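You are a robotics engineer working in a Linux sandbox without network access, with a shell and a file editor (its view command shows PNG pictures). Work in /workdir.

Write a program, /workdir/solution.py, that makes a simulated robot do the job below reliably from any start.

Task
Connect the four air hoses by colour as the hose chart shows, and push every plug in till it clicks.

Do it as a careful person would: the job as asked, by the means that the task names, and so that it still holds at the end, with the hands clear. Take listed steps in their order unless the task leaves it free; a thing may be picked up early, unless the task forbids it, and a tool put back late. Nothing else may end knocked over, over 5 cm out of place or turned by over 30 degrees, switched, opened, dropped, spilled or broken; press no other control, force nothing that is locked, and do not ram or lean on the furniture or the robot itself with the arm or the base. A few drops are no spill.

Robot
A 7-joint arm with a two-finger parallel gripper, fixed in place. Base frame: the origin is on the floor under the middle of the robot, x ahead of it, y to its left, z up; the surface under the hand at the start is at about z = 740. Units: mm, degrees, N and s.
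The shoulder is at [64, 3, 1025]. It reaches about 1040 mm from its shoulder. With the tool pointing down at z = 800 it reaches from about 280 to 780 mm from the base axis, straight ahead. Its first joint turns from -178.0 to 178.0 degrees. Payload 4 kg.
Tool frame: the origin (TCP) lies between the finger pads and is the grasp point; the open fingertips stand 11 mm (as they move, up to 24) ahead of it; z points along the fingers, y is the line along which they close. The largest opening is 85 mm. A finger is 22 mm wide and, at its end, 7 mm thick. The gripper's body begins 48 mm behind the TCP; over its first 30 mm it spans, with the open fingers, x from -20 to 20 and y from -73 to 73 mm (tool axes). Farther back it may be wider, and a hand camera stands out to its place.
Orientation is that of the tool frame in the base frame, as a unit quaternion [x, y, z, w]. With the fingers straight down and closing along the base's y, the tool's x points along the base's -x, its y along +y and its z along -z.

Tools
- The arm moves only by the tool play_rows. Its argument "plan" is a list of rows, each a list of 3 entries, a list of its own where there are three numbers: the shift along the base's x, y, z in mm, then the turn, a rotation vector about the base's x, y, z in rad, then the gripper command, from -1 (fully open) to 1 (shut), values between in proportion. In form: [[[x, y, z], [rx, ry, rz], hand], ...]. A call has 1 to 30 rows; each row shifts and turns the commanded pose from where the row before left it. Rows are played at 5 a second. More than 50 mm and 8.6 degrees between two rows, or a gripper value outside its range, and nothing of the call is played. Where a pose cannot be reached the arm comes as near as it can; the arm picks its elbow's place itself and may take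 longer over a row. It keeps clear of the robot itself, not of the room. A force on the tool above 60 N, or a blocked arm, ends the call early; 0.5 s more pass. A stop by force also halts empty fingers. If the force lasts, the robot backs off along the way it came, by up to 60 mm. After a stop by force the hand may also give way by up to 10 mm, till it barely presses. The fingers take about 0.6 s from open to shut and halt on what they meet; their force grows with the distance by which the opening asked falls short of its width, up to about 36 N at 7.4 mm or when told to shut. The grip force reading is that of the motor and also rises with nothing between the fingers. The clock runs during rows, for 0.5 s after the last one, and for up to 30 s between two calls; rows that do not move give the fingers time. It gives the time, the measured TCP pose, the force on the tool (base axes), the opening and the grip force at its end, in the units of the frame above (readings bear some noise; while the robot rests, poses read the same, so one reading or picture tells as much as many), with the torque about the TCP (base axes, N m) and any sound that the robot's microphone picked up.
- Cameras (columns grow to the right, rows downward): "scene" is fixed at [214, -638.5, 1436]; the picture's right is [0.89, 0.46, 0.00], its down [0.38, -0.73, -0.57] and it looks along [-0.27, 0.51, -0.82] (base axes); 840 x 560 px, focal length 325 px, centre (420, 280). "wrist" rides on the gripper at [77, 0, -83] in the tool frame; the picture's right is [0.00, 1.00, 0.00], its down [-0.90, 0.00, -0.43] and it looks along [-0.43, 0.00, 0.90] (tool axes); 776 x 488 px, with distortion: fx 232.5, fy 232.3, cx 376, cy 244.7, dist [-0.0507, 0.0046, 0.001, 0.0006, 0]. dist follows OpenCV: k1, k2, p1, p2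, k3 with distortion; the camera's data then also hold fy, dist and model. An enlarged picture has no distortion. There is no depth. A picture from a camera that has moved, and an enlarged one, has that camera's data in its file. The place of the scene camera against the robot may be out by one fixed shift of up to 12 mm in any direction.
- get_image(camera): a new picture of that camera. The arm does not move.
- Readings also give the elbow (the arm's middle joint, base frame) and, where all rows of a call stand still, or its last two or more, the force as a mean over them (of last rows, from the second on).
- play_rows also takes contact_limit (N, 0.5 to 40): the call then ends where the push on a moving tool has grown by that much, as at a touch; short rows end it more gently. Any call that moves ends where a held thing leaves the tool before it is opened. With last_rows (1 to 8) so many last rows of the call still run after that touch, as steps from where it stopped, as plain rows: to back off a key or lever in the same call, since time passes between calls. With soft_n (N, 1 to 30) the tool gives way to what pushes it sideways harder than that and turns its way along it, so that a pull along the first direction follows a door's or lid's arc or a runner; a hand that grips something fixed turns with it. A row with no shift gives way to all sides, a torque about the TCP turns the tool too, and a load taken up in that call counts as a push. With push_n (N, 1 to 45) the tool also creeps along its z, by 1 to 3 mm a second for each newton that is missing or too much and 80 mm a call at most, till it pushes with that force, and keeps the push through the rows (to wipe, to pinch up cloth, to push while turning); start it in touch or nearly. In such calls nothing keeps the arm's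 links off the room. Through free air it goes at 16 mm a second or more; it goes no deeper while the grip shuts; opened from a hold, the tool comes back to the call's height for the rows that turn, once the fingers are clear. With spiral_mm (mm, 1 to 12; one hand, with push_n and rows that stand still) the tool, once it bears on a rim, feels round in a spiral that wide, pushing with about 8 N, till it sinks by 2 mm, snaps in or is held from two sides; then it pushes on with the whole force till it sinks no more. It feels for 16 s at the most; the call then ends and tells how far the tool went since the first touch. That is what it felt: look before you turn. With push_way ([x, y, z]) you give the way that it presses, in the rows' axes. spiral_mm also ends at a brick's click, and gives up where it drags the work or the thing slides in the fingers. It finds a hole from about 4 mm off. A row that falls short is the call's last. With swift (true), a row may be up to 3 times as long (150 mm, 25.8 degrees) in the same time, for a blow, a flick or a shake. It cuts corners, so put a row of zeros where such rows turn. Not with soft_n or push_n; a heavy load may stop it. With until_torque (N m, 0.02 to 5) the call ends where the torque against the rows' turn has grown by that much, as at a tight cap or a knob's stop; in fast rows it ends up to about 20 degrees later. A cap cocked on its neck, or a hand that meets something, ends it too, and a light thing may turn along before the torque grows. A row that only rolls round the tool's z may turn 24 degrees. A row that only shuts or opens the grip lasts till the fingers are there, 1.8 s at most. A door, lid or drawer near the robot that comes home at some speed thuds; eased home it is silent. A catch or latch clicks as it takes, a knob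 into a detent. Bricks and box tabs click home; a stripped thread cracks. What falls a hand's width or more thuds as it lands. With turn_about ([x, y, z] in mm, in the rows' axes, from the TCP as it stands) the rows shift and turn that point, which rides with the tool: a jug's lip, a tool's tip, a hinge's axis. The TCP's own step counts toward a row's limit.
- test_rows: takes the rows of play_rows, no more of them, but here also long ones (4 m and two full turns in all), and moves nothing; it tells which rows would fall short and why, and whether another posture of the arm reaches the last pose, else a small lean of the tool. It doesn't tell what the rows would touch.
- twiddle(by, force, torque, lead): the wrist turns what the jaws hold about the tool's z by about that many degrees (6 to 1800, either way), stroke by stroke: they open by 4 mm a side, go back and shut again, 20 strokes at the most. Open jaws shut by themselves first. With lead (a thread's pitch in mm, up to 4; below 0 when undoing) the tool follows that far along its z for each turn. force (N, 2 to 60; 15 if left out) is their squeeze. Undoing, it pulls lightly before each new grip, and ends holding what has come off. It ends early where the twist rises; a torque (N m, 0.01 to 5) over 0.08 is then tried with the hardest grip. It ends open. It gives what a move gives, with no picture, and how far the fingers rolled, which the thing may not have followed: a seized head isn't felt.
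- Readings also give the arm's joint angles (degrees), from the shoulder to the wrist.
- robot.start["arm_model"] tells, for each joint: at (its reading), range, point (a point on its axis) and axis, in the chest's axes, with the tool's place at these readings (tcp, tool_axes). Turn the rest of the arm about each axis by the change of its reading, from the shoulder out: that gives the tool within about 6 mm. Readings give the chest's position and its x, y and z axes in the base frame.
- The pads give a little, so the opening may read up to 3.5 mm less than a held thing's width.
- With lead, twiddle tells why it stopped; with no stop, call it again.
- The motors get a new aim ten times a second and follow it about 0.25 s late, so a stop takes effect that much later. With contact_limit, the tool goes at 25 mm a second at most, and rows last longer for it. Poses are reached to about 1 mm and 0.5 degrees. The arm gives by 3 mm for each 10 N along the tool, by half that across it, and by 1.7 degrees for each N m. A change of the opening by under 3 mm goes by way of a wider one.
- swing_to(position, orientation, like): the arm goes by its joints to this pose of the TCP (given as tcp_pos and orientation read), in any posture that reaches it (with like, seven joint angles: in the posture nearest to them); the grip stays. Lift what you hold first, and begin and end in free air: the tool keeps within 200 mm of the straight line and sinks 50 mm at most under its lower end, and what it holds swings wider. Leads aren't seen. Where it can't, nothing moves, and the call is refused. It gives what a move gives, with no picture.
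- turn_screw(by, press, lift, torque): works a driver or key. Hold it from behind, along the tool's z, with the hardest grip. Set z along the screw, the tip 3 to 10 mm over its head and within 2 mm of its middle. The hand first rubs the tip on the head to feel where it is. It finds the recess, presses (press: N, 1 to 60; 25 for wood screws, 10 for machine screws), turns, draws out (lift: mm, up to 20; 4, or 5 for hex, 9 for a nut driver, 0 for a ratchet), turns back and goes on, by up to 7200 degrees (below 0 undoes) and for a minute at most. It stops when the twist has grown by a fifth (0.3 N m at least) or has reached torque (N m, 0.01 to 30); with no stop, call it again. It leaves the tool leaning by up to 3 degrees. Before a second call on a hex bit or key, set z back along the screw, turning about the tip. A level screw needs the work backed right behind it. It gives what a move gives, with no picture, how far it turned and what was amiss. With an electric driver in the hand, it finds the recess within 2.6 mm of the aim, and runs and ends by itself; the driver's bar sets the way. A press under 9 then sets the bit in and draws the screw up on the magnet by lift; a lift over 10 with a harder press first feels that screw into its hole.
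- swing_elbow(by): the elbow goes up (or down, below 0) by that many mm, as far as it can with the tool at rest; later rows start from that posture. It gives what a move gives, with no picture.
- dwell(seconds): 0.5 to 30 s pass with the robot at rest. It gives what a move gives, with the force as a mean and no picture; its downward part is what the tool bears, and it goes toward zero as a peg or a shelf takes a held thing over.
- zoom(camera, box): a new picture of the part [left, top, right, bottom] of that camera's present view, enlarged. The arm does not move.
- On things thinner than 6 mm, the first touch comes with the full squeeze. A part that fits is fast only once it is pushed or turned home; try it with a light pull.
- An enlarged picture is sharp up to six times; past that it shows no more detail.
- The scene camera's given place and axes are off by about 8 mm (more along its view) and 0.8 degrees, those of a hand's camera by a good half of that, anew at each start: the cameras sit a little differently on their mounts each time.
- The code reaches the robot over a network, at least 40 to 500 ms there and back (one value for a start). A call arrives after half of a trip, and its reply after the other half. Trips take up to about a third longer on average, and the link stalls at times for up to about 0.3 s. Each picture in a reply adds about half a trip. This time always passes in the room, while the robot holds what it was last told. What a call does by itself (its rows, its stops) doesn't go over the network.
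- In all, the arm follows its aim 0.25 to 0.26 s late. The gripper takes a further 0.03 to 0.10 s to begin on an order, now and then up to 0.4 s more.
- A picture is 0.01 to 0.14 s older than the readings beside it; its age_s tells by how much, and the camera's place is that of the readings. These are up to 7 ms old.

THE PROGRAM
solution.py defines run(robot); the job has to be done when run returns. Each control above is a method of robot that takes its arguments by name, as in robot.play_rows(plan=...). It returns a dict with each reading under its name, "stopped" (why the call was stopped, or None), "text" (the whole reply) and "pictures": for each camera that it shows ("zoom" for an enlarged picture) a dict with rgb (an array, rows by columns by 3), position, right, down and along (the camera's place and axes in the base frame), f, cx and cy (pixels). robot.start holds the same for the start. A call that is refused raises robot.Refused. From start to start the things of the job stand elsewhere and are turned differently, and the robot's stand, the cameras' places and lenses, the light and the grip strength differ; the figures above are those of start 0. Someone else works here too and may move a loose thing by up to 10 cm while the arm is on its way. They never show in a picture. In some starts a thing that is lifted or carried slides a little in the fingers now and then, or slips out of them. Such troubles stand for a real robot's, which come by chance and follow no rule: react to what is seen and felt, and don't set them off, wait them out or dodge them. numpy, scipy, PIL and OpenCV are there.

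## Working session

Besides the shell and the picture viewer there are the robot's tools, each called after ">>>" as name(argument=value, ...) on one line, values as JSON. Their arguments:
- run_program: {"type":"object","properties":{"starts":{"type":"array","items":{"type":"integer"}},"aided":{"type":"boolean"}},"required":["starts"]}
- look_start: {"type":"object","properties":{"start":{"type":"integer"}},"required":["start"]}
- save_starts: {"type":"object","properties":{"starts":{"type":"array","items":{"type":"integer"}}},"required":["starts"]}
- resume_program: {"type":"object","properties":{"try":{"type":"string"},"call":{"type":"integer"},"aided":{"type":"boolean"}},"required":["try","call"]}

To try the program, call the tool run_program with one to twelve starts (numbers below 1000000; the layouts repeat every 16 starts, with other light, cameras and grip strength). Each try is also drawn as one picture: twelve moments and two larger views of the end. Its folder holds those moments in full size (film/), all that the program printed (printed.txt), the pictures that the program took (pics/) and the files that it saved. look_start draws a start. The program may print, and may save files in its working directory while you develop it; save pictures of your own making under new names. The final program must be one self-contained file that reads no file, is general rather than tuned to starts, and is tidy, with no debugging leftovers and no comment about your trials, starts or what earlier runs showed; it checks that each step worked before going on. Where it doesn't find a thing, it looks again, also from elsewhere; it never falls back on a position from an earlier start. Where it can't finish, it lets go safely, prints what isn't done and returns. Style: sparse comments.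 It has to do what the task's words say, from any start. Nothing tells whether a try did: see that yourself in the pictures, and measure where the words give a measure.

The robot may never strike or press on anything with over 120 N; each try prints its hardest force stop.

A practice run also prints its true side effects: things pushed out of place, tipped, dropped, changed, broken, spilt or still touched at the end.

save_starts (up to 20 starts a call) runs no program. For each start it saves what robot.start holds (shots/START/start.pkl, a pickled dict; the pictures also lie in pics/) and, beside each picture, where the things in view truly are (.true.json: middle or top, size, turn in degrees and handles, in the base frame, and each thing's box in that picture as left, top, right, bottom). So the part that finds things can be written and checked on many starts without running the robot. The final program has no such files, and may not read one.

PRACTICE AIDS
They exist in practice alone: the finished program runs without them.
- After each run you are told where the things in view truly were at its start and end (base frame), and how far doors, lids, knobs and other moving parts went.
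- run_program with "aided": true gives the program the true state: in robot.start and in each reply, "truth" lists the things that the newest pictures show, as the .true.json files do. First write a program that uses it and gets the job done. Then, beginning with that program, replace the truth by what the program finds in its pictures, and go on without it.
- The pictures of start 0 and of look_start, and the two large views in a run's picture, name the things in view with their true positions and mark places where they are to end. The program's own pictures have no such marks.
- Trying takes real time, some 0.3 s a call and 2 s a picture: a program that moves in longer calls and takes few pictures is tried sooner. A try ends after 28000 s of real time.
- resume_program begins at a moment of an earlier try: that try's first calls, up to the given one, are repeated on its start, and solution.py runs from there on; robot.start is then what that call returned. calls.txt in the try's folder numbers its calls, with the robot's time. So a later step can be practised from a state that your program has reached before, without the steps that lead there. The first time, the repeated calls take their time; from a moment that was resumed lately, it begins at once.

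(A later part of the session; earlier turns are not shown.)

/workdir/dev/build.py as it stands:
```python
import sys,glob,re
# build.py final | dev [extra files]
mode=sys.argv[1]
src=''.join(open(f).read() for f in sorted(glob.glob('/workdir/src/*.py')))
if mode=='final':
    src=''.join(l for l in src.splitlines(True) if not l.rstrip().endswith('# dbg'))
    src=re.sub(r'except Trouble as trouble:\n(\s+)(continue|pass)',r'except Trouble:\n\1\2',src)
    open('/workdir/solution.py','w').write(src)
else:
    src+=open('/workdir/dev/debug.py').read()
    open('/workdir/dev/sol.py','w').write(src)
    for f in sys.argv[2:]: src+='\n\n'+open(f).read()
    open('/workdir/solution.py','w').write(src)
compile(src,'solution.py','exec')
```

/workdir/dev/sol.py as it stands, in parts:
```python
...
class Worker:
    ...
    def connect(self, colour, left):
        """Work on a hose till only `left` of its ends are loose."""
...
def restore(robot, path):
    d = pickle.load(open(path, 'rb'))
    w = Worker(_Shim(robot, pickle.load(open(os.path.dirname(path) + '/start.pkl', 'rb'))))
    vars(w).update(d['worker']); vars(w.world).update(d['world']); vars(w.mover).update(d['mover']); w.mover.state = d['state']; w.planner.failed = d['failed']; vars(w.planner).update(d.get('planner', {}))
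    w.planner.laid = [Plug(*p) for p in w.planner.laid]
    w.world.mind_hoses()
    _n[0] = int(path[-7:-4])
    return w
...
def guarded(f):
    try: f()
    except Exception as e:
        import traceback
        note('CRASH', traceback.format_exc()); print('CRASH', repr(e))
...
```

```bash
cd /workdir; ls runs/036_start169/snap_* | tr '\n' ' '; echo; python3 dev/brief.py runs/036_start169 | sed -n 1,200p | tail -70; cat dev/debug.py
```

```text
runs/036_start169/snap_039.pkl runs/036_start169/snap_052.pkl runs/036_start169/snap_066.pkl runs/036_start169/snap_094.pkl runs/036_start169/snap_1016.pkl runs/036_start169/snap_1042.pkl runs/036_start169/snap_1069.pkl runs/036_start169/snap_1093.pkl runs/036_start169/snap_1118.pkl runs/036_start169/snap_1142.pkl runs/036_start169/snap_1169.pkl runs/036_start169/snap_1221.pkl runs/036_start169/snap_125.pkl runs/036_start169/snap_1251.pkl runs/036_start169/snap_1277.pkl runs/036_start169/snap_1301.pkl runs/036_start169/snap_1324.pkl runs/036_start169/snap_1352.pkl runs/036_start169/snap_1377.pkl runs/036_start169/snap_1400.pkl runs/036_start169/snap_1427.pkl runs/036_start169/snap_1450.pkl runs/036_start169/snap_1476.pkl runs/036_start169/snap_1502.pkl runs/036_start169/snap_179.pkl runs/036_start169/snap_222.pkl runs/036_start169/snap_257.pkl runs/036_start169/snap_298.pkl runs/036_start169/snap_325.pkl runs/036_start169/snap_358.pkl runs/036_start169/snap_402.pkl runs/036_start169/snap_441.pkl runs/036_start169/snap_471.pkl runs/036_start169/snap_515.pkl runs/036_start169/snap_542.pkl runs/036_start169/snap_570.pkl runs/036_start169/snap_599.pkl runs/036_start169/snap_631.pkl runs/036_start169/snap_660.pkl runs/036_start169/snap_685.pkl runs/036_start169/snap_712.pkl runs/036_start169/snap_739.pkl runs/036_start169/snap_769.pkl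 runs/036_start169/snap_792.pkl runs/036_start169/snap_818.pkl runs/036_start169/snap_873.pkl runs/036_start169/snap_902.pkl runs/036_start169/snap_931.pkl runs/036_start169/snap_958.pkl runs/036_start169/snap_987.pkl 
[583] I black (358,-57,7|37|0.62) 
[583] FREE 4.18 drag []
[583] P black - 4.18 30/1 from (358,-57,7|37|0.68) to (500,-1,17|0) ~3 ~3 ~3 ! black end was held up on its way
[611] P black - 1.31 0/1 lead 38.0 from (332,-74,7|34) to (413,-53,17|-15) ~2 ~2 ~2 ~2 ~3 ~2 ! black end was held up on its way
[643] I black (363,-44,7|36|0.61) 
[643] FREE 10.08 drag []
[643] P black - 10.08 30/-1 from (363,-44,7|36|0.67) to (500,-1,17|0) ~2 ~3 ! black end was held up on its way
[669] P black - 1.68 0/1 lead 62.0 from (313,-70,7|27) to (396,-49,17|-15) ~2 ~3 ~4 ! black end was held up on its way
[697] I black (358,-33,9|41,-12|0.67) 
[697] FREE 2.99 drag []
[697] P black - 2.99 30/1 from (358,-33,9|41,-12|0.73) to (500,-1,17|0) ~2 ~4 ! black end was held up on its way
[724] P black B 6.58 55/1 from (359,-33,10|41,-12|0.71) to (24,-160,90|-175) ~3 ! black end was held up on its way
[751] I black (359,-33,9|40,-12|0.64) 
[751] FREE 6.11 drag []
[751] P black - 6.11 0/1 from (359,-33,9|40,-12|0.70) to (496,-48,17|-9) ~3 ~4 ! black end was held up on its way
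[778] P black B 9.76 55/-1 from (359,-33,10|40,-13|0.72) to (24,-160,90|25) ~4 ! black end was held up on its way
[802] I black (360,-33,10|40,-13|0.65) 
[802] FREE 8.84 drag []
[802] P black - 8.84 0/-1 from (360,-33,10|40,-13|0.71) to (496,-48,17|-9) ~2 ~4 ! black end was held up on its way
[827] P black - 1.32 0/1 lead 38.0 from (330,-57,7|40) to (373,13,17|15) ~2 ~2 ~2 ~2 ~3 ~2 ! black end was held up on its way
[873] CHECK 2:-0.5/3 A:0.46/3 3:-0.4/3 D:-0.07/3 1:-0.16/3 4:-0.25/3 C:0.51/3
[886] P black - 6.71 30/-1 from (356,-29,10|45,-12|0.73) to (398,20,17|15) ~4 ! black end was held up on its way
[911] P black - 2.47 0/-1 lead 38.0 from (329,-54,7|43) to (373,13,17|15) ~2 ~2 ~2 ~2 ~3 ~3 ! black end was held up on its way
[941] I black (353,-25,11|47,-15|0.68) 
[941] FREE 10.09 drag []
[941] P black - 10.09 30/1 from (353,-25,11|47,-15|0.74) to (500,-1,17|0) ~2 ~3 ~4 ! black end was held up on its way
[970] P black - 2.47 0/1 lead 92.0 from (288,-81,7|45,8) to (336,3,17|15) ~2 ~2 ~3 ! black end was held up on its way
[999] I black (353,-24,9|45,-10|0.66) 
[999] FREE 11.12 drag []
[999] P black - 11.12 30/-1 from (353,-24,9|45,-10|0.72) to (500,-1,17|0) ~2 ~4 ! black end was held up on its way
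[1025] P black - 2.21 0/1 lead 77.0 from (296,-68,7|44,16) to (346,6,17|15)
[1031] down [0.03 0.09 1.89]  ~3 ~3 ~4 ! black end was held up on its way
[1054] I black (342,-14,9|49,-10|0.67) 
[1054] FREE 2.09 drag []
[1054] P black - 2.09 30/1 from (342,-14,9|49,-10|0.73) to (500,-1,17|0) ~2 ~4 ! black end was held up on its way
[1078] P black B 9.47 55/-1 from (343,-14,10|49,-16|0.73) to (24,-160,90|-175) ~4 ! black end was held up on its way
[1103] I black (342,-13,10|49,-17|0.68) 
[1103] FREE 4.23 drag []
[1103] P black - 4.23 30/-1 from (342,-13,10|49,-17|0.74) to (500,-1,17|0) ~3 ! black end was held up on its way
[1127] P black B 9.92 55/1 from (341,-13,11|48,-18|0.75) to (24,-160,90|-55) ~4 ! black end was held up on its way
[1151] I black (342,-11,10|47,-16|0.67) 
[1151] FREE 8.05 drag []
[1151] P black - 8.05 30/1 from (342,-11,10|47,-16|0.73) to (500,-1,17|0) ~3 ~3 ! black end was held up on its way
[1178] P black - 1.25 0/1 lead 38.0 from (316,-39,7|47) to (373,13,17|15) ~2 ~3 ~4 ! black end was held up on its way
[1221] CHECK 2:-0.46/3 A:0.26/3 3:-0.34/3 D:-0.3/3 1:-0.18/3 4:-0.21/3 C:0.34/3
[1236] P black - 1.75 0/1 lead 62.0 from (298,-49,10|49,6) to (356,9,17|15) ~2 ~4 ! black end was held up on its way
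[1260] P black - 2.67 0/-1 lead 38.0 from (313,-37,7|50) to (373,13,17|15) ~2 ~1 ~4 ! black end was held up on its way
[1286] I black (335,-6,10|55,-14|0.68) 
[1286] FREE 9.27 drag []
[1286] P black - 9.27 30/-1 from (335,-6,10|55,-14|0.74) to (500,-1,17|0) ~3 ! black end was held up on its way
[1310] P black - 2.45 0/1 lead 92.0 from (276,-72,7|52) to (336,3,17|15) ~3 ! black end was held up on its way
[1336] I black (332,-2,10|55,-15|0.67) 
[1336] FREE 7.64 drag []
[1336] P black - 7.64 50/-1 from (332,-2,10|55,-15|0.73) to (500,-1,17|0) ~3 ~4 ! black end was held up on its way
[1361] P black - 2.23 0/1 lead 77.0 from (284,-59,9|54,9) to (346,6,17|15) ~2 ~1 ~4 ! black end was held up on its way
[1386] I black (327,-2,9|53,-14|0.68) 
[1386] FREE 4.1 drag []
[1386] P black - 4.1 30/1 from (327,-2,9|53,-14|0.74) to (500,-1,17|0) ~4 ! black end was held up on its way
[1409] P black - 4.95 50/1 from (329,-3,10|53,-16|0.74) to (398,60,17|15) ~2 ~3 ~2 ~4 ! black end was held up on its way
[1436] I black (330,-2,10|53,-15|0.67) 
[1436] FREE 8.17 drag []
[1436] P black - 8.17 30/1 from (330,-2,10|53,-15|0.73) to (500,-1,17|0) ~3 ! black end was held up on its way
[1459] P black - 4.11 -25/1 lead 112.0 from (261,-86,7|63) to (363,-40,17|-15) ~2 ~3 ! black end was held up on its way
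[1485] I black (315,5,10|61,-12|0.67) 
[1485] FREE 3.48 drag []
[1485] P black - 3.48 30/-1 from (315,5,10|61,-12|0.73) to (500,-1,17|0) ~4 ! black end was held up on its way
[1512] P black B 9.81 55/1 from (315,6,10|60,-16|0.73) to (24,-160,90|25) ~4 ! black end was held up on its way
[1553] CHECK 2:-0.51/3 A:0.38/3 3:-0.49/3 D:-0.32/3 1:-0.11/3 4:0.33/3 C:0.37/3
[1568] P press 4 6.71 aim [20. 68.] dz 1.2
[1605] CHECK 2:-0.39/3 A:0.5/3 3:-0.64/3 D:-0.17/3 1:-0.25/3 4:-0.44/3 C:0.52/3


import pickle, time, os
np.set_printoptions(precision=2, suppress=True, linewidth=220)
_log = None
VERBOSE = False
_t0 = time.time()
_n = [0]
def note(*a):
    global _log
    if _log is None:
        import sys
        _log = sys.stdout if os.environ.get('OFFLINE') else open('log.txt', 'w')
    print('[%d]' % _n[0], *[round(float(x), 2) if isinstance(x, (float, np.floating)) else x for x in a], file=_log, flush=True)
def trace(control, args, r):
    _n[0] += 1
    with open('trace.txt', 'a') as f:
        a = {k: (len(v) if k == 'plan' else v) for k, v in args.items() if k not in ('position', 'orientation', 'like')}
        ex = {k[:20]: str(v)[:70] for k, v in r.items() if k not in ('stopped', 'text', 'time_s', 'tcp_pos', 'orientation', 'contact_force', 'wrist_torque', 'width', 'gripper_force', 'joint angles', 'elbow', "joints allow a turn about the tool's z of", 'chest position', 'chest axes', 'truth', 'pictures', 'taken')}
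        print(_n[0], '%.0f' % (time.time() - _t0), control, a, r.get('time_s'), r.get('tcp_pos'), r.get('contact_force'), r.get('width'), np.round(r.get('joint angles', [])).astype(int), ex, file=f)
    if r.get('truth') and r.get('pictures'):
        pickle.dump(r['truth'], open('truth%03d.pkl' % _n[0], 'wb'))
    if 'pop' in str(r.get('heard', '')) or 'thud' in str(r.get('heard', '')): note('HEARD', r['heard'])
def keep(name, obj):
    try: pickle.dump(obj, open('%s_%03d.pkl' % (name, _n[0]), 'wb'))
    except Exception as e: note('keep failed', e)
def snapshot(worker):
    m = worker.mover
    def plain(o): return {k: v for k, v in vars(o).items() if k not in ('mover', 'world', 'planner', 'robot', 'arm', 'hoses', 'start', 'lens', 'state', 'aim', 'dbg')}
    keep('snap', dict(worker=plain(worker), world=plain(worker.world), mover=plain(m), failed=worker.planner.failed, planner={**plain(worker.planner), 'laid': [tuple(p) for p in worker.planner.laid]}, state={k: v for k, v in m.state.items() if k != 'pictures'}))
    if not os.path.exists('start.pkl'): pickle.dump(m.start, open('start.pkl', 'wb'))
class _Shim:
    def __init__(self, robot, start): self._r, self.start = robot, start
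    def __getattr__(self, k): return getattr(self._r, k)
def restore(robot, path):
    d = pickle.load(open(path, 'rb'))
    w = Worker(_Shim(robot, pickle.load(open(os.path.dirname(path) + '/start.pkl', 'rb'))))
    vars(w).update(d['worker']); vars(w.world).update(d['world']); vars(w.mover).update(d['mover']); w.mover.state = d['state']; w.planner.failed = d['failed']; vars(w.planner).update(d.get('planner', {}))
    w.planner.laid = [Plug(*p) for p in w.planner.laid]
    w.world.mind_hoses()
    _n[0] = int(path[-7:-4])
    return w
def tell(world, p):
    d = p.centre - world.ports['1']
    return '(%.0f,%.0f,%.0f|%.0f,%.0f|%.2f)' % (d @ world.right, d @ world.back, p.centre[2] - world.table, wrap(bearing(p.axis) - bearing(world.right)), np.degrees(np.arcsin(p.axis[2])), p.score)
_run = run
def guarded(f):
    try: f()
    except Exception as e:
        import traceback
        note('CRASH', traceback.format_exc()); print('CRASH', repr(e))
def run(robot): guarded(lambda: _run(robot))
FORCE = False
```

```bash
cd /workdir; cat > /tmp/r.py <<'E'
def run(robot):
    def f():
        w = restore(robot, '/workdir/runs/036_start169/snap_570.pkl')
        w.connect('black', 0)
    guarded(f)
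E
python3 dev/build.py dev /tmp/r.py; python3 dev/brief.py runs/036_start169:480-600; nproc
```

```text
== runs/036_start169
[480] P blue C 6.3 22/-1 from (-143,-44,7|125|0.78) to (149,-161,91|-155) OK
[525] P black B 4.45 45/1 from (345,-64,7|58|0.67) to (24,-160,90|-25) ~3 ~5 ! black end was held up on its way
[554] P black B 9.17 45/1 from (352,-57,7|39|0.69) to (24,-160,90|-25) ~3 ! black end was held up on its way
[583] I black (358,-57,7|37|0.62) 
[583] FREE 4.18 drag []
[583] P black - 4.18 30/1 from (358,-57,7|37|0.68) to (500,-1,17|0) ~3 ~3 ~3 ! black end was held up on its way
2
```

>>> resume_program(try="036_start169", call=570)

```text
start 169: the program ran to its end; ended at 1528 s after 100 calls; force stops 0; side effects: none; picture: runs/038_start169/film.png
truly, at the start (base frame, mm): blue air hose middle [679.0, -107.0, 743.0]; blue hose plug middle [597.0, -195.0, 747.0], turned 59.0 degrees; blue hose plug middle [635.0, -219.0, 747.0], turned 58.0 degrees; red air hose middle [573.0, -147.0, 743.0]; red hose plug middle [522.0, -252.0, 747.0], turned 80.0 degrees; red hose plug middle [563.0, -270.0, 747.0], turned 96.0 degrees; green air hose middle [31.0, -493.0, 743.0]; green hose plug middle [141.0, -443.0, 747.0], turned -24.0 degrees; green hose plug middle [151.0, -487.0, 747.0], turned -30.0 degrees; black air hose middle [159.0, -669.0, 743.0]; black hose plug middle [246.0, -586.0, 747.0], turned 31.0 degrees; black hose plug middle [270.0, -624.0, 747.0], turned -2.0 degrees
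truly, at the end (base frame, mm): blue air hose middle [419.0, -426.0, 847.0]; blue hose plug middle [540.0, -370.0, 807.0], turned 59.0 degrees; blue hose plug middle [322.0, -363.0, 807.0], turned 95.0 degrees; red air hose middle [528.0, -312.0, 819.0]; red hose plug middle [453.0, -233.0, 808.0], turned 40.0 degrees; red hose plug middle [498.0, -413.0, 807.0], turned -172.0 degrees; green air hose middle [374.0, -481.0, 816.0]; green hose plug middle [279.0, -406.0, 807.0], turned 62.0 degrees; green hose plug middle [455.0, -456.0, 807.0], turned -41.0 degrees; black air hose middle [380.0, -387.0, 834.0]; black hose plug middle [412.0, -498.0, 808.0], turned 32.0 degrees; black hose plug middle [410.0, -275.0, 807.0], turned 171.0 degrees
Setback: the black end was held up on its way
```

```bash
cd /workdir; python3 dev/brief.py runs/038_start169; cat runs/038_start169/log.txt | cut -c1-220 | tail -40
```

```text
== runs/038_start169
[583] P black - 1.37 0/1 lead 38.0 from (324,-80,7|38) to (373,-93,17|-15) ~3 ~2 ~3 ~3 ~3 ~2 ! black end was held up on its way
[614] I black (352,-53,7|43|0.62) 
[614] FREE True 10.74 drag []
[614] P black - 10.74 0/1 from (352,-53,7|43|0.68) to (366,-230,17|-35)
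[643] P black B 5.3 55/1 from (367,-229,7|-40|0.69) to (24,-160,90|-175) OK
[583] inspect black (354,-57,7|38,0|0.64) (417,-364,7|-56,0|0.34) {'red': (497, 851), 'green': (513, 855), 'blue': (766, 859), 'black': (438, 835)}
[583] shift 9.24 drag 1.37
[583] direct 18.49 least 3.42 shift 1.37
[583] PLAN black None cost 1.37 lean 0 flip 1 lead 38.0 from (324,-80,7|38,0|0.00) to (373,-93,17|-15,0|0.00) easy -53 top 30
[589] down [-0.4  -0.12 -0.59] None
[590] width 2.8 [-0.4 -0.5 -0.1]
[591] stopped stopped in row 3: the force on the tool changed by as much as was asked; the commanded pose now lies on the row's line, as far along as the tool got [ 0.9  2.3 -0.4] 2.8
[592] stopped stopped in row 2: the force on the tool changed by as much as was asked; the commanded pose now lies on the row's line, as far along as the tool got [ 0.2  2.  -0.9] 2.8
[593] stopped stopped in row 2: the force on the tool changed by as much as was asked; the commanded pose now lies on the row's line, as far along as the tool got [0.5 2.9 0.2] 2.8
[594] stopped stopped in row 2: the force on the tool changed by as much as was asked; the commanded pose now lies on the row's line, as far along as the tool got [0.7 2.9 0.3] 2.8
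[595] stopped stopped in row 2: the force on the tool changed by as much as was asked; the commanded pose now lies on the row's line, as far along as the tool got [ 1.2  2.4 -0.4] 2.8
[596] stopped stopped in row 2: the force on the tool changed by as much as was asked; the commanded pose now lies on the row's line, as far along as the tool got [0.4 1.8 0.5] 2.8
[602] TROUBLE the black end was held up on its way
[614] inspect black (352,-53,7|43,0|0.62) (399,-370,7|-73,-0|0.33) {'red': (525, 851), 'green': (499, 855), 'blue': (766, 855), 'black': (467, 833)}
[614] FREE True 10.74 drag []
[614] PLAN black None cost 10.74 lean 0 flip 1 lead 0.0 from (352,-53,7|43,0|0.68) to (366,-230,17|-35,0|0.00) easy -78 top -21
[618] near [-0.    0.83 -2.43] 0.1 0.68
[621] down [ 0.39 -0.29  0.81] None
[623] width 15.9 [ 0.5 -0.5 -0.1]
[643] inspect black (367,-229,7|-40,0|0.63) (193,-325,7|76,0|0.31) {'red': (303, 851), 'green': (471, 859), 'blue': (597, 857), 'black': (447, 821)}
[643] PLAN black B cost 5.3 lean 55 flip 1 lead 0.0 from (367,-229,7|-40,0|0.69) to (24,-160,90|-175,-0|0.00) easy -94 top 199
[649] near [ 0.    1.01 -0.28] 0.13 0.61
[651] down [ 1.7  -0.38  1.14] None
[653] width 16.1 [-0.5 -0.1  0.2]
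[663] hover [ 0.16  0.13 -0.48]
[664] touch [-0.47 -0.45 -9.02] [-0.2 -0.4 -0.8]
[665] pushed 14 [1.03 0.25 0.18] [-0.5  0.1  0.7] ['snap'] stopped in row 8: it sank and bears again, or is held from two sides; the commanded pose is now the measured one 16.1
[666] pushed 20 [1.17 0.27 0.48] [-4.5  3.7 21.2] [None] None 16.1
[667] SEATED B
```

View /workdir/runs/038_start169/film.png

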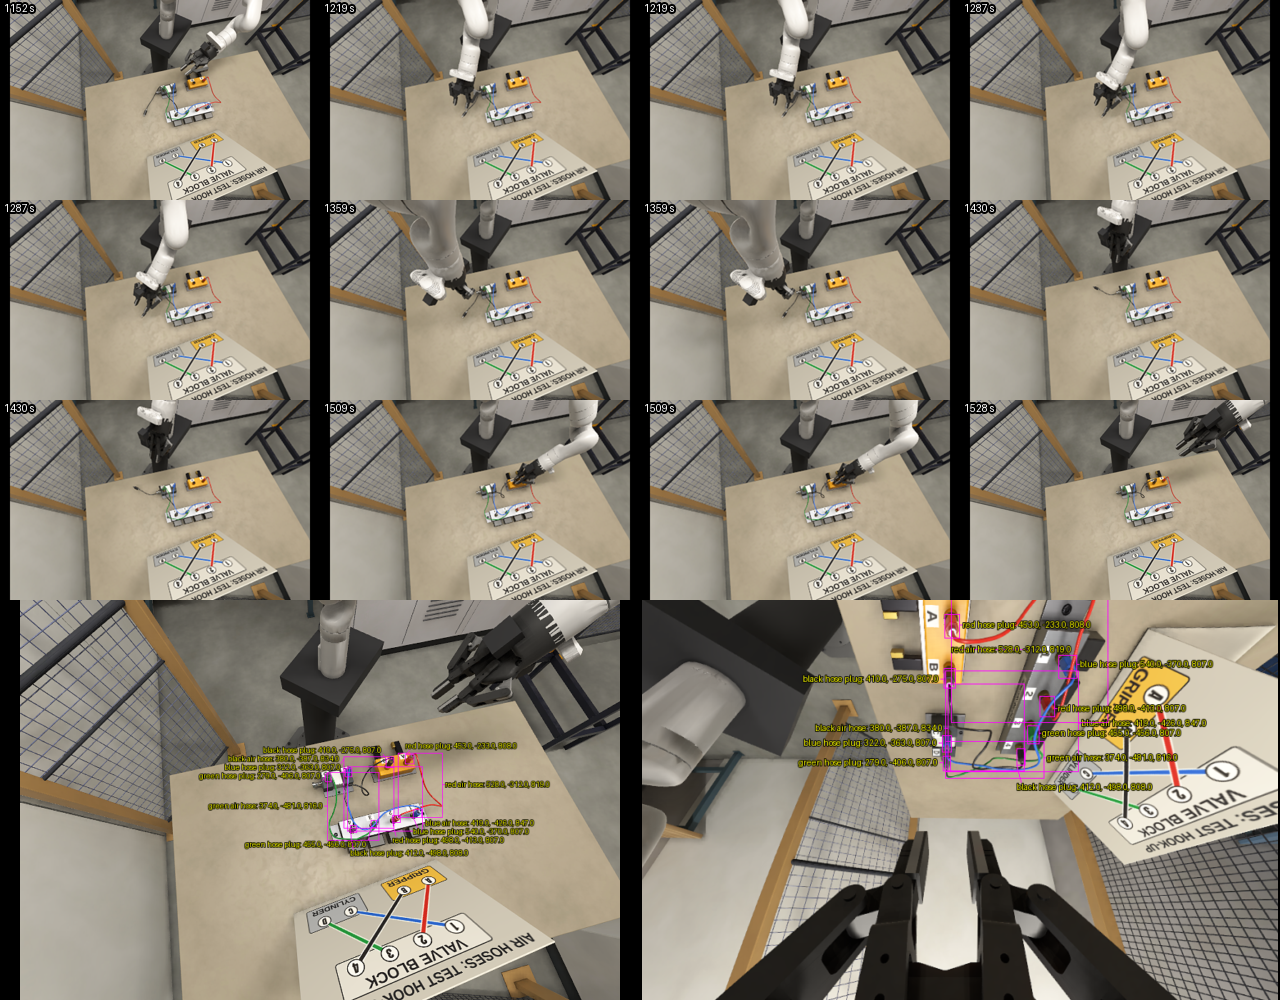

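```bash
cd /workdir; cp -r src dev/src_038; python3 dev/build.py final; wc -l solution.py; awk 'length>120{print FILENAME": "FNR": "length}' solution.py; grep -nE "note\(|keep\(|dbg|FORCE|snapshot|trace\(|pickle|open\(|truth|tell\(" solution.py; python3 -m pyflakes solution.py 2>&1 | head; python3 - <<'E'
import ast,re,collections
src=open('/workdir/solution.py').read()
t=ast.parse(src)
names=collections.Counter(re.findall(r'[A-Za-z_][A-Za-z_0-9]*',src))
for n in ast.walk(t):
    if isinstance(n,(ast.FunctionDef,ast.ClassDef)) and names[n.name]<2: print('unused def',n.name)
    if isinstance(n,ast.Name) and isinstance(n.ctx,ast.Store) and names[n.id]<2: print('unused name',n.id,n.lineno)
    if isinstance(n,ast.Attribute) and isinstance(n.ctx,ast.Store) and names[n.attr]<2: print('unused attr',n.attr,n.lineno)
    if isinstance(n,ast.alias) and names[(n.asname or n.name).split('.')[0]]<2: print('unused import',n.name)
for f in ast.walk(t):
    if isinstance(f,ast.FunctionDef):
        st={n.id for n in ast.walk(f) if isinstance(n,ast.Name) and isinstance(n.ctx,ast.Store)}|{a.arg for a in f.args.args}
        ld={n.id for n in ast.walk(f) if isinstance(n,ast.Name) and isinstance(n.ctx,ast.Load)}
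        u=st-ld-{'_','self'}
        if u: print(f.name,u)
import builtins,symtable
top=symtable.symtable(src,'s','exec'); G={s.get_name() for s in top.get_symbols() if s.is_assigned() or s.is_imported() or s.is_namespace()}
def walk(tb):
    for s in tb.get_symbols():
        if s.is_global() and s.get_name() not in G and not hasattr(builtins,s.get_name()): print('undefined',s.get_name(),tb.get_name())
    for c in tb.get_children(): walk(c)
walk(top)
E
grep -n "#" solution.py | cut -c1-170; grep -n "ImageFont" solution.py; df -h /workdir | tail -1
```

```text
2240 solution.py
python3.13: No module named pyflakes
20:# Sizes of the parts in mm. A plug's place is the middle of its hexagon.
29:# Boxes round the middle of a block's ports: left, right, front, back, height.
46:# With a `lead`, it stands for a place on the hose that many mm behind the plug.
975:        # Each further look at a place is from another side, in case of glare.
1016:    # Without aims far apart, a roll of the camera would pass for a turn of the whole bench.
1378:    # A plug for a port is gripped so far back that the fingers clear the port's rim.
1383:    # These reach what lies crosswise at the edge of the arm's range.
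1481:        # A nose that may lie under something is drawn back first.
1591:        # The hose's bend is to face the second port, and a little the side where its other end lies.
1712:            # A hose that is lifted by its middle can stay hanging on a finger.
1714:            # In a skewed grip the plug swings round as the fingers close.
1857:        # From low behind, the camera tells little about the place along the plug.
1925:            # So deep down, the plug has slid back and the fingers bear on the port.
1973:        # A laid plug may turn crosswise; a wide opening keeps it from wedging.
9:from PIL import Image, ImageDraw, ImageFont
763:    ImageDraw.Draw(sheet).text((20, 8), letter, 255, ImageFont.load_default(60), stroke_width=2)
/dev/vda        252G   13G   69G  16% /
```

```bash
cd /workdir; grep -v '# dbg$' src/c_survey.py
```

```text
def edge_tensor(rgb, sigma):
    f = cv2.GaussianBlur(np.log(rgb.astype(np.float32) + 12), (0, 0), sigma)
    gx, gy = cv2.Sobel(f, -1, 1, 0) / 8, cv2.Sobel(f, -1, 0, 1) / 8
    return np.dstack([(gx * gx - gy * gy).mean(2), (2 * gx * gy).mean(2), (gx * gx + gy * gy).mean(2)])


def ring_map(rgb, step, radii=(4.4, 7.7), blur=0.6, spread=0.5, faint=0.02):
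    """How well the edges round each pixel follow circles of these radii (mm)."""
    t = edge_tensor(rgb, blur / step)
    strength = t[..., 2] + (faint * step) ** 2
    reach = int((max(radii) + 3 * spread) / step)
    x, y = np.meshgrid(*[np.arange(-reach, reach + 1) * step] * 2)
    w = sum(np.exp(-0.5 * ((np.hypot(x, y) - r) / spread) ** 2) / r for r in radii)
    w, a = w / w.sum(), 2 * np.arctan2(y, x)
    return (cv2.filter2D(t[..., 0] / strength, -1, (w * np.cos(a)).astype(np.float32))
            + cv2.filter2D(t[..., 1] / strength, -1, (w * np.sin(a)).astype(np.float32)))


def peaks(score, size, least):
    rows, cols = np.nonzero((score == ndimage.maximum_filter(score, size)) & (score > least))
    order = np.argsort(-score[rows, cols])
    return rows[order], cols[order]


def yellowness(rgb):
    r, g, b = np.moveaxis(rgb.astype(np.float32) + 8, -1, 0)
    return ramp((g - b) / g, 0.28, 0.42) * (g > 0.55 * r) * (r > 0.95 * g) * (r > 110)


def excess(rgb, colour):
    r, g, b = np.moveaxis(rgb.astype(np.float32) + 8, -1, 0)
    if colour == "red":
        return (r - np.maximum(g, b) - 1.5 * np.maximum(g - b, 0)) / r
    if colour == "green":
        return (g - np.maximum(r, b)) / g + 0.06
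    return (b - np.maximum(r, g)) / b - 0.02


def colourness(rgb, colour, dark=80.):
    """From 0 to 1, how much each pixel has the colour; `dark` is the brightest black."""
    if colour != "black":
        return ramp(excess(rgb, colour), 0.14, 0.28)
    top, low = rgb.max(-1).astype(np.float32) + 8, rgb.min(-1).astype(np.float32) + 8
    return ramp(top, 1.25 * dark, 0.85 * dark) * ramp((top - low) / (top + 20), 0.35, 0.22)


def glyph(mask):
    """The ink of a label, cropped and brought to one size."""
    rows, cols = np.nonzero(mask > 0.5)
    if len(rows) < 8:
        return np.zeros(24 * 24)
    crop = mask[rows.min():rows.max() + 1, cols.min():cols.max() + 1].astype(np.float32)
    crop = cv2.GaussianBlur(cv2.resize(crop, (24, 24), interpolation=cv2.INTER_AREA), (0, 0), 1.2)
    return unit((crop - crop.mean()).ravel())


@functools.lru_cache(8)
def letter_shapes(letter):
    """Glyphs of a letter; a 1 may stand on a foot or not."""
    sheet = Image.new("L", (90, 90))
    ImageDraw.Draw(sheet).text((20, 8), letter, 255, ImageFont.load_default(60), stroke_width=2)
    shapes = [glyph(np.array(sheet) / 255)]
    if letter == "1":
        left, _, right, bottom = sheet.getbbox()
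        ImageDraw.Draw(sheet).rectangle((left, bottom - 8, right + 12, bottom - 1), 255)
        shapes.append(glyph(np.array(sheet) / 255))
    return np.array(shapes)


def read_labels(patches, letters):
    """Give each patch one of the letters; also returns the mean likeness."""
    seen = []
    for patch in patches:
        grey = patch.astype(np.float32).mean(2)
        ink = ramp(grey, np.percentile(grey, 75), np.percentile(grey, 3) - 1)
        parts, _ = ndimage.label(ink > 0.45)
        h, w = parts.shape
        core = np.bincount(parts[h // 4:-h // 4, w // 4:-w // 4].ravel(), minlength=2)
        seen.append(glyph(ink * ndimage.binary_dilation(parts == 1 + core[1:].argmax(), iterations=2)))
    likeness = np.array([[(letter_shapes(letter) @ shape).max() for letter in letters] for shape in seen])
    rows, cols = linear_sum_assignment(-likeness)
    return [letters[c] for c in cols], likeness[rows, cols].mean()


def yellow_spots(view, shoulder):
    """Places within reach that may be the yellow gripper block."""
    points = grid(flat(shoulder) + UP * (TABLE_GUESS + 35), heading(0), heading(90), 1000, 1000, 4.)
    mask = (yellowness(view.cut(points)) > 0.5) & view.sees(points)
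    parts, count = ndimage.label(ndimage.binary_opening(ndimage.binary_closing(mask), iterations=2))
    spots = []
    for k in range(1, count + 1):
        blob = points[parts == k]
        if 1200 < 16 * len(blob) < 22000 and np.ptp(blob, axis=0).max() < 230:
            spots.append(blob.mean(0))
    return [s for s in spots if 250 < dist(flat(s), flat(shoulder)) < 660]


def find_rings(view, near):
    """Places round `near` that look like the top of a port, and how much so."""
    points = grid(flat(near) + UP * (TABLE_GUESS + PORT_HEIGHT), heading(0), heading(90), 340, 340, 0.6)
    score = ring_map(view.cut(points), 0.6) * view.sees(points)
    rows, cols = peaks(score, 15, 0.42)
    return points[rows[:40], cols[:40]], score[rows[:40], cols[:40]]


def read_ports(view, rings, back, letters):
    """Like read_labels, for the labels in front of some ports."""
    middles = np.asarray(rings) - back * LABEL_OFFSET - UP * (PORT_HEIGHT - BLOCK_HEIGHT)
    return read_labels([view.cut(grid(m, np.cross(back, UP), back, 9.5, 9, 0.3)) for m in middles], letters)


def name_ports(view, rings, worth):
    """The ports that can be named, and the way in which their labels stand."""
    quads, pairs = [], []
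    for i, j in itertools.combinations(range(len(rings)), 2):
        span = dist(rings[i], rings[j])
        if abs(span - PORT_PITCH) < 4:
            pairs.append([i, j])
        if abs(span - 3 * PORT_PITCH) < 10:
            gaps = [dist(rings, rings[i] + (rings[j] - rings[i]) * t) for t in (0, 1 / 3, 2 / 3, 1)]
            if max(g.min() for g in gaps) < 3.5:
                quads.append([g.argmin() for g in gaps])
    if not quads:
        return {}, None
    quad = max(quads, key=lambda q: worth[q].sum())
    along = unit(rings[quad[-1]] - rings[quad[0]])
    readings = []
    for back in (np.cross(UP, along), np.cross(along, UP)):
        names, likeness = read_ports(view, rings[quad], back, VALVE)
        readings.append((likeness, names, back))
    likeness, names, back = max(readings, key=lambda r: r[0])
    if likeness < 0.45:
        return {}, None
    ports = dict(zip(names, rings[quad]))
    options = {GRIPPER: [], CYLINDER: []}
    for pair in pairs:
        way = np.cross(UP, unit(rings[pair[1]] - rings[pair[0]]))
        if abs((rings[pair[0]] - rings[quad[0]]) @ back) > 70 and abs(way @ back) > 0.8:
            readings = [read_ports(view, rings[pair], way * np.sign(way @ back), letters) for letters in options]
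            names, likeness = max(readings, key=lambda r: r[1])
            if likeness > 0.45:
                options["".join(sorted(names))].append((likeness + worth[pair].mean(), names, pair))
    for found in filter(None, options.values()):
        _, names, pair = max(found, key=lambda option: option[0])
        ports.update(zip(names, rings[pair]))
    return ports, back


def renamed(views, ports, back):
    """The ports under the names that each block's labels show in the clearest view."""
    named = {}
    for letters in (VALVE, GRIPPER, CYLINDER):
        rings = [ports[name] for name in letters]
        readings = [read_ports(view, rings, back, letters) for view in views]
        named.update(zip(max(readings, key=lambda r: r[1])[0], rings))
    return named


def chart_frame(foot, yaw):
    back = heading(yaw)
    return foot, np.cross(back, UP), back * np.sin(CHART_LEAN) + UP * np.cos(CHART_LEAN)


def chart_points(chart, xy):
    foot, right, up = (np.asarray(v)[..., None, :] for v in chart)
    return foot + xy[:, :1] * right + xy[:, 1:] * up


def find_chart(view, world):
    """The chart's foot and axes, found by its eight circles, or None."""
    foot = np.mean([world.ports[n] for n in VALVE], 0) - UP * PORT_HEIGHT + world.back * 100
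    yaw = bearing(world.back)
    for spread, reach in ((1.6, (260, 130, 36)), (0.9, (14, 24, 5)), (0.7, (4, 6, 1.5))):
        origin, right, up = chart_frame(foot, yaw)
        points = grid(origin + up * 150, right, up, 460, 230, 1.)
        score = ring_map(view.cut(points), 1., (16.,), 1.0, spread) * view.sees(points)
        score = cv2.GaussianBlur(cv2.dilate(score, np.ones((3, 3))), (0, 0), spread)
        counts = (105, 27, 25) if spread > 1 else (15, 13, 11)
        u, v, w = (a.ravel() for a in np.meshgrid(*[np.linspace(-r, r, n) for r, n in zip(reach, counts)]))
        feet = foot + u[:, None] * right + v[:, None] * heading(yaw)
        rays = chart_points(chart_frame(feet, yaw + w), CHART_CIRCLES) - view.pos
        normal = np.cross(right, up)
        hits = view.pos - points[0, 0] + rays * (((origin - view.pos) @ normal) / (rays @ normal))[..., None]
        uv = np.stack([hits @ right, -hits @ up], -1)
        worth = np.concatenate([sample(score, part) for part in np.array_split(uv, 8)])
        best = worth.mean(1).argmax()
        foot, yaw = feet[best], yaw + w[best]
    return chart_frame(foot, yaw) if worth[best].min() > 0.3 else None


def read_chart(view, chart):
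    """For each colour the valve port and the other port that its line joins, or None."""
    _, right, up = chart
    circles = chart_points(chart, CHART_CIRCLES)
    patches = [view.cut(grid(c, right, up, 10.5, 12.5, 0.4)) for c in circles]
    upper, sure_upper = read_labels(patches[:4], VALVE)
    lower, sure_lower = read_labels(patches[4:], GRIPPER + CYLINDER)
    paper = np.median(view.cut(grid(circles.mean(0), right, up, 150, 40, 5.)).max(2))
    share = np.zeros((4, 4, 4))
    for i, j in itertools.product(range(4), range(4)):
        line = view.cut(np.linspace(circles[i], circles[4 + j], 50)[None, 7:-7])
        share[:, i, j] = [colourness(line, colour, 0.5 * paper).mean() for colour in COLOURS]
    ends = [np.unravel_index(s.argmax(), s.shape) for s in share]
    if (min(sure_upper, sure_lower) < 0.45 or share.max((1, 2)).min() < 0.55
            or any(len(set(side)) < 4 for side in zip(*ends))):
        return None
    return {colour: (upper[i], lower[j]) for colour, (i, j) in zip(COLOURS, ends)}


def centre_ring(view, guess, reach):
    """The pixel at which the port near `guess` shows, or None."""
    points = grid(guess, heading(0), heading(90), reach + 10, reach + 10, 0.2)
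    if unit(view.pos - guess)[2] < 0.72 or not view.sees(guess + 11 * heading(np.arange(0, 360, 45.))[None]).all():
        return None
    score = ring_map(view.cut(points), 0.2, blur=0.35, spread=0.45, faint=0.05)[50:-50, 50:-50]
    if score.max() < 0.42:
        return None
    top = score >= 0.96 * score.max()
    return view.project(points[50:-50, 50:-50][top].mean(0))


def calibrate(views, ports):
    """Fit the camera's mount and the ports' places to views from several sides."""
    names = sorted(ports)
    neighbours = [(names.index(a), names.index(b)) for a, b in
                  itertools.combinations(names, 2) if abs(dist(ports[a], ports[b]) - PORT_PITCH) < 6]
    x = np.r_[np.zeros(6), np.ravel([ports[n] for n in names])]

    def misfit(x):
        places = x[6:].reshape(-1, 3)
        mounted = [v.remounted(x[:6]) for v in views]
        shown = [v.project(places) for v in mounted]
        return np.concatenate([(shown[i][j] - uv) / mounted[i].scale(places[j]) for i, j, uv in seen] + [
            x[:3] / 60, x[3:6] / 0.1, 2 * (places[:, 2] - places[:, 2].mean()),
            [3 * (dist(places[a], places[b]) - PORT_PITCH) for a, b in neighbours]])

    for reach in (20, 7, 3, 2):
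        seen = []
        for i, view in enumerate(views):
            for j, place in enumerate(x[6:].reshape(-1, 3)):
                uv = centre_ring(view.remounted(x[:6]), place, reach)
                if uv is not None:
                    seen.append((i, j, uv))
        fit = least_squares(misfit, x, loss="cauchy" if reach < 10 else "soft_l1",
                            f_scale=reach / 10, x_scale="jac", max_nfev=60)
        x = fit.x
    errors = np.linalg.norm(fit.fun[:2 * len(seen)].reshape(-1, 2), axis=1)
    counts = np.bincount([j for (_, j, _), e in zip(seen, errors) if e < 0.8], minlength=len(names))
    doubt = np.sqrt(np.diag(np.linalg.pinv(fit.jac.T @ fit.jac))).max()
    good = counts.min() >= 2 and np.median(errors) < 0.45 and doubt < 3
    return x[:6], dict(zip(names, x[6:].reshape(-1, 3))), good


def find_bench(mover):
    """Look down beside anything yellow, then from place to place, till all ports are found."""
    shoulder, high = mover.arm.shoulder, TABLE_GUESS + 300
    if mover.pose.p[2] < high:
        mover.glide([shifted(mover.pose, UP * (high - mover.pose.p[2]))])
    base, ahead = flat(shoulder) + UP * (TABLE_GUESS + 35), bearing(mover.pose.p - shoulder)
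    views = mover.picture(), View(mover.start["pictures"]["scene"], np.zeros((0, 4)))
    spots = sorted((s for view in views for s in yellow_spots(view, shoulder)), key=lambda s: dist(s, base))
    aims = [s + turn(UP, -60) @ unit(s - base) * 92 for s in spots if abs(wrap(bearing(s - base) - ahead)) < 90]
    aims += [base + 520 * heading(ahead + swing) for swing in (0, -30, 30, -60, 60, -15, 15, -45, 45, -80, 80)]
    tried = []
    while aims and len(tried) < 24:
        aim = aims.pop(0)
        out = unit(flat(aim - base))
        aim, side = base + out * np.clip((aim - base) @ out, 380, 660), np.cross(out, UP)
        before = sum(dist(aim, other) < 60 for other in tried)
        if before > 2:
            continue
        tried.append(aim)
        # Each further look at a place is from another side, in case of glare.
        try:
            mover.look_at(aim, (370, 410), 0.1 * out + (0, 0.25, -0.25)[before] * side - UP, bearing(out), high)
        except Trouble:
            continue
        view = mover.zoom(grid(aim, side, out, 200, 150, 100.).reshape(-1, 3), 20)
        rings, worth = find_rings(view, aim)
        ports, back = name_ports(view, rings, worth)
        if len(ports) == len(VALVE + GRIPPER + CYLINDER):
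            return mover.world.set_ports(ports, back)
        paired = (abs(dist(rings[:, None], rings) - PORT_PITCH) < 4).any(1)
        if ports:
            aims.insert(0, np.mean([ports[name] for name in VALVE], 0) - 125 * back)
        elif paired.any():
            aims.insert(0, rings[paired][:8].mean(0))
    raise Trouble("the valve block, the gripper and the cylinder were not found")


def study_chart(mover):
    world = mover.world
    valve = np.mean([world.ports[n] for n in VALVE], 0)
    for aside, distance in ((0, 400), (-130, 430), (130, 430), (0, 480)):
        aim = valve + world.back * 170 + UP * 70 + world.right * aside
        try:
            mover.look_at(aim, (distance, distance - 40, distance + 40), world.back * 0.75 - UP * 0.66,
                          bearing(world.back), world.table + 290)
        except Trouble:
            continue
        view = mover.zoom(np.array([aim - world.right * 300, aim + world.right * 300]), 70)
        chart = find_chart(view, world)
        links = chart and read_chart(view, chart)
        if links:
            world.set_chart(chart)
            return view, links
    raise Trouble("the hose chart could not be read")


def measure_ports(mover):
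    world, views = mover.world, []
    rows = [np.array([world.ports[n] for n in names]) for names in (VALVE, GRIPPER + CYLINDER)]
    ahead = bearing(world.middle - mover.arm.shoulder)
    # Without aims far apart, a roll of the camera would pass for a turn of the whole bench.
    stations = [(0, 0, 0, 230, -90, -70), (0, 0, 0, 230, 90, -70), (-75, 0.4, 0, 240, 0, 0), (-130, 0, 0.1, 330, 0, 0),
                (75, -0.4, 0, 240, 0, 0), (130, 0, 0.1, 250, 0, 0), (30, 0, 0.3, 300, 70, -50),
                (-40, -0.3, 0, 300, -70, -50), (100, 0.3, 0, 300, 50, 0), (-100, 0, 0, 230, -50, 0)]
    for k, (yaw, sideways, onward, distance, u, v) in enumerate(stations):
        aim, way = world.middle + world.right * u + world.back * v, world.right * sideways + world.back * onward - UP
        try:
            mover.look_at(aim, (distance, distance + 40, distance + 80), way, ahead + yaw)
        except Trouble:
            continue
        mover.call("dwell", seconds=0.5)
        views += [mover.zoom(row, 28) for row in rows]
        if k >= 5:
            mover.mount, ports, good = calibrate(views, world.ports)
            if good:
                views = [view.remounted(mover.mount) for view in views]
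                return world.set_ports(renamed(views, ports, world.back), world.back)
    raise Trouble("the ports could not be measured")


def survey(mover):
    """Find and measure the ports and the chart; returns what the chart asks for."""
    find_bench(mover)
    view, links = study_chart(mover)
    measure_ports(mover)
    world = mover.world
    world.set_chart(find_chart(view.remounted(mover.mount), world) or world.chart)
    return links
```

```bash
cd /workdir; cp solution.py dev/final_039.py; md5sum solution.py
```

```text
e642fd10cac201f28037e40d1e066afa  solution.py
```

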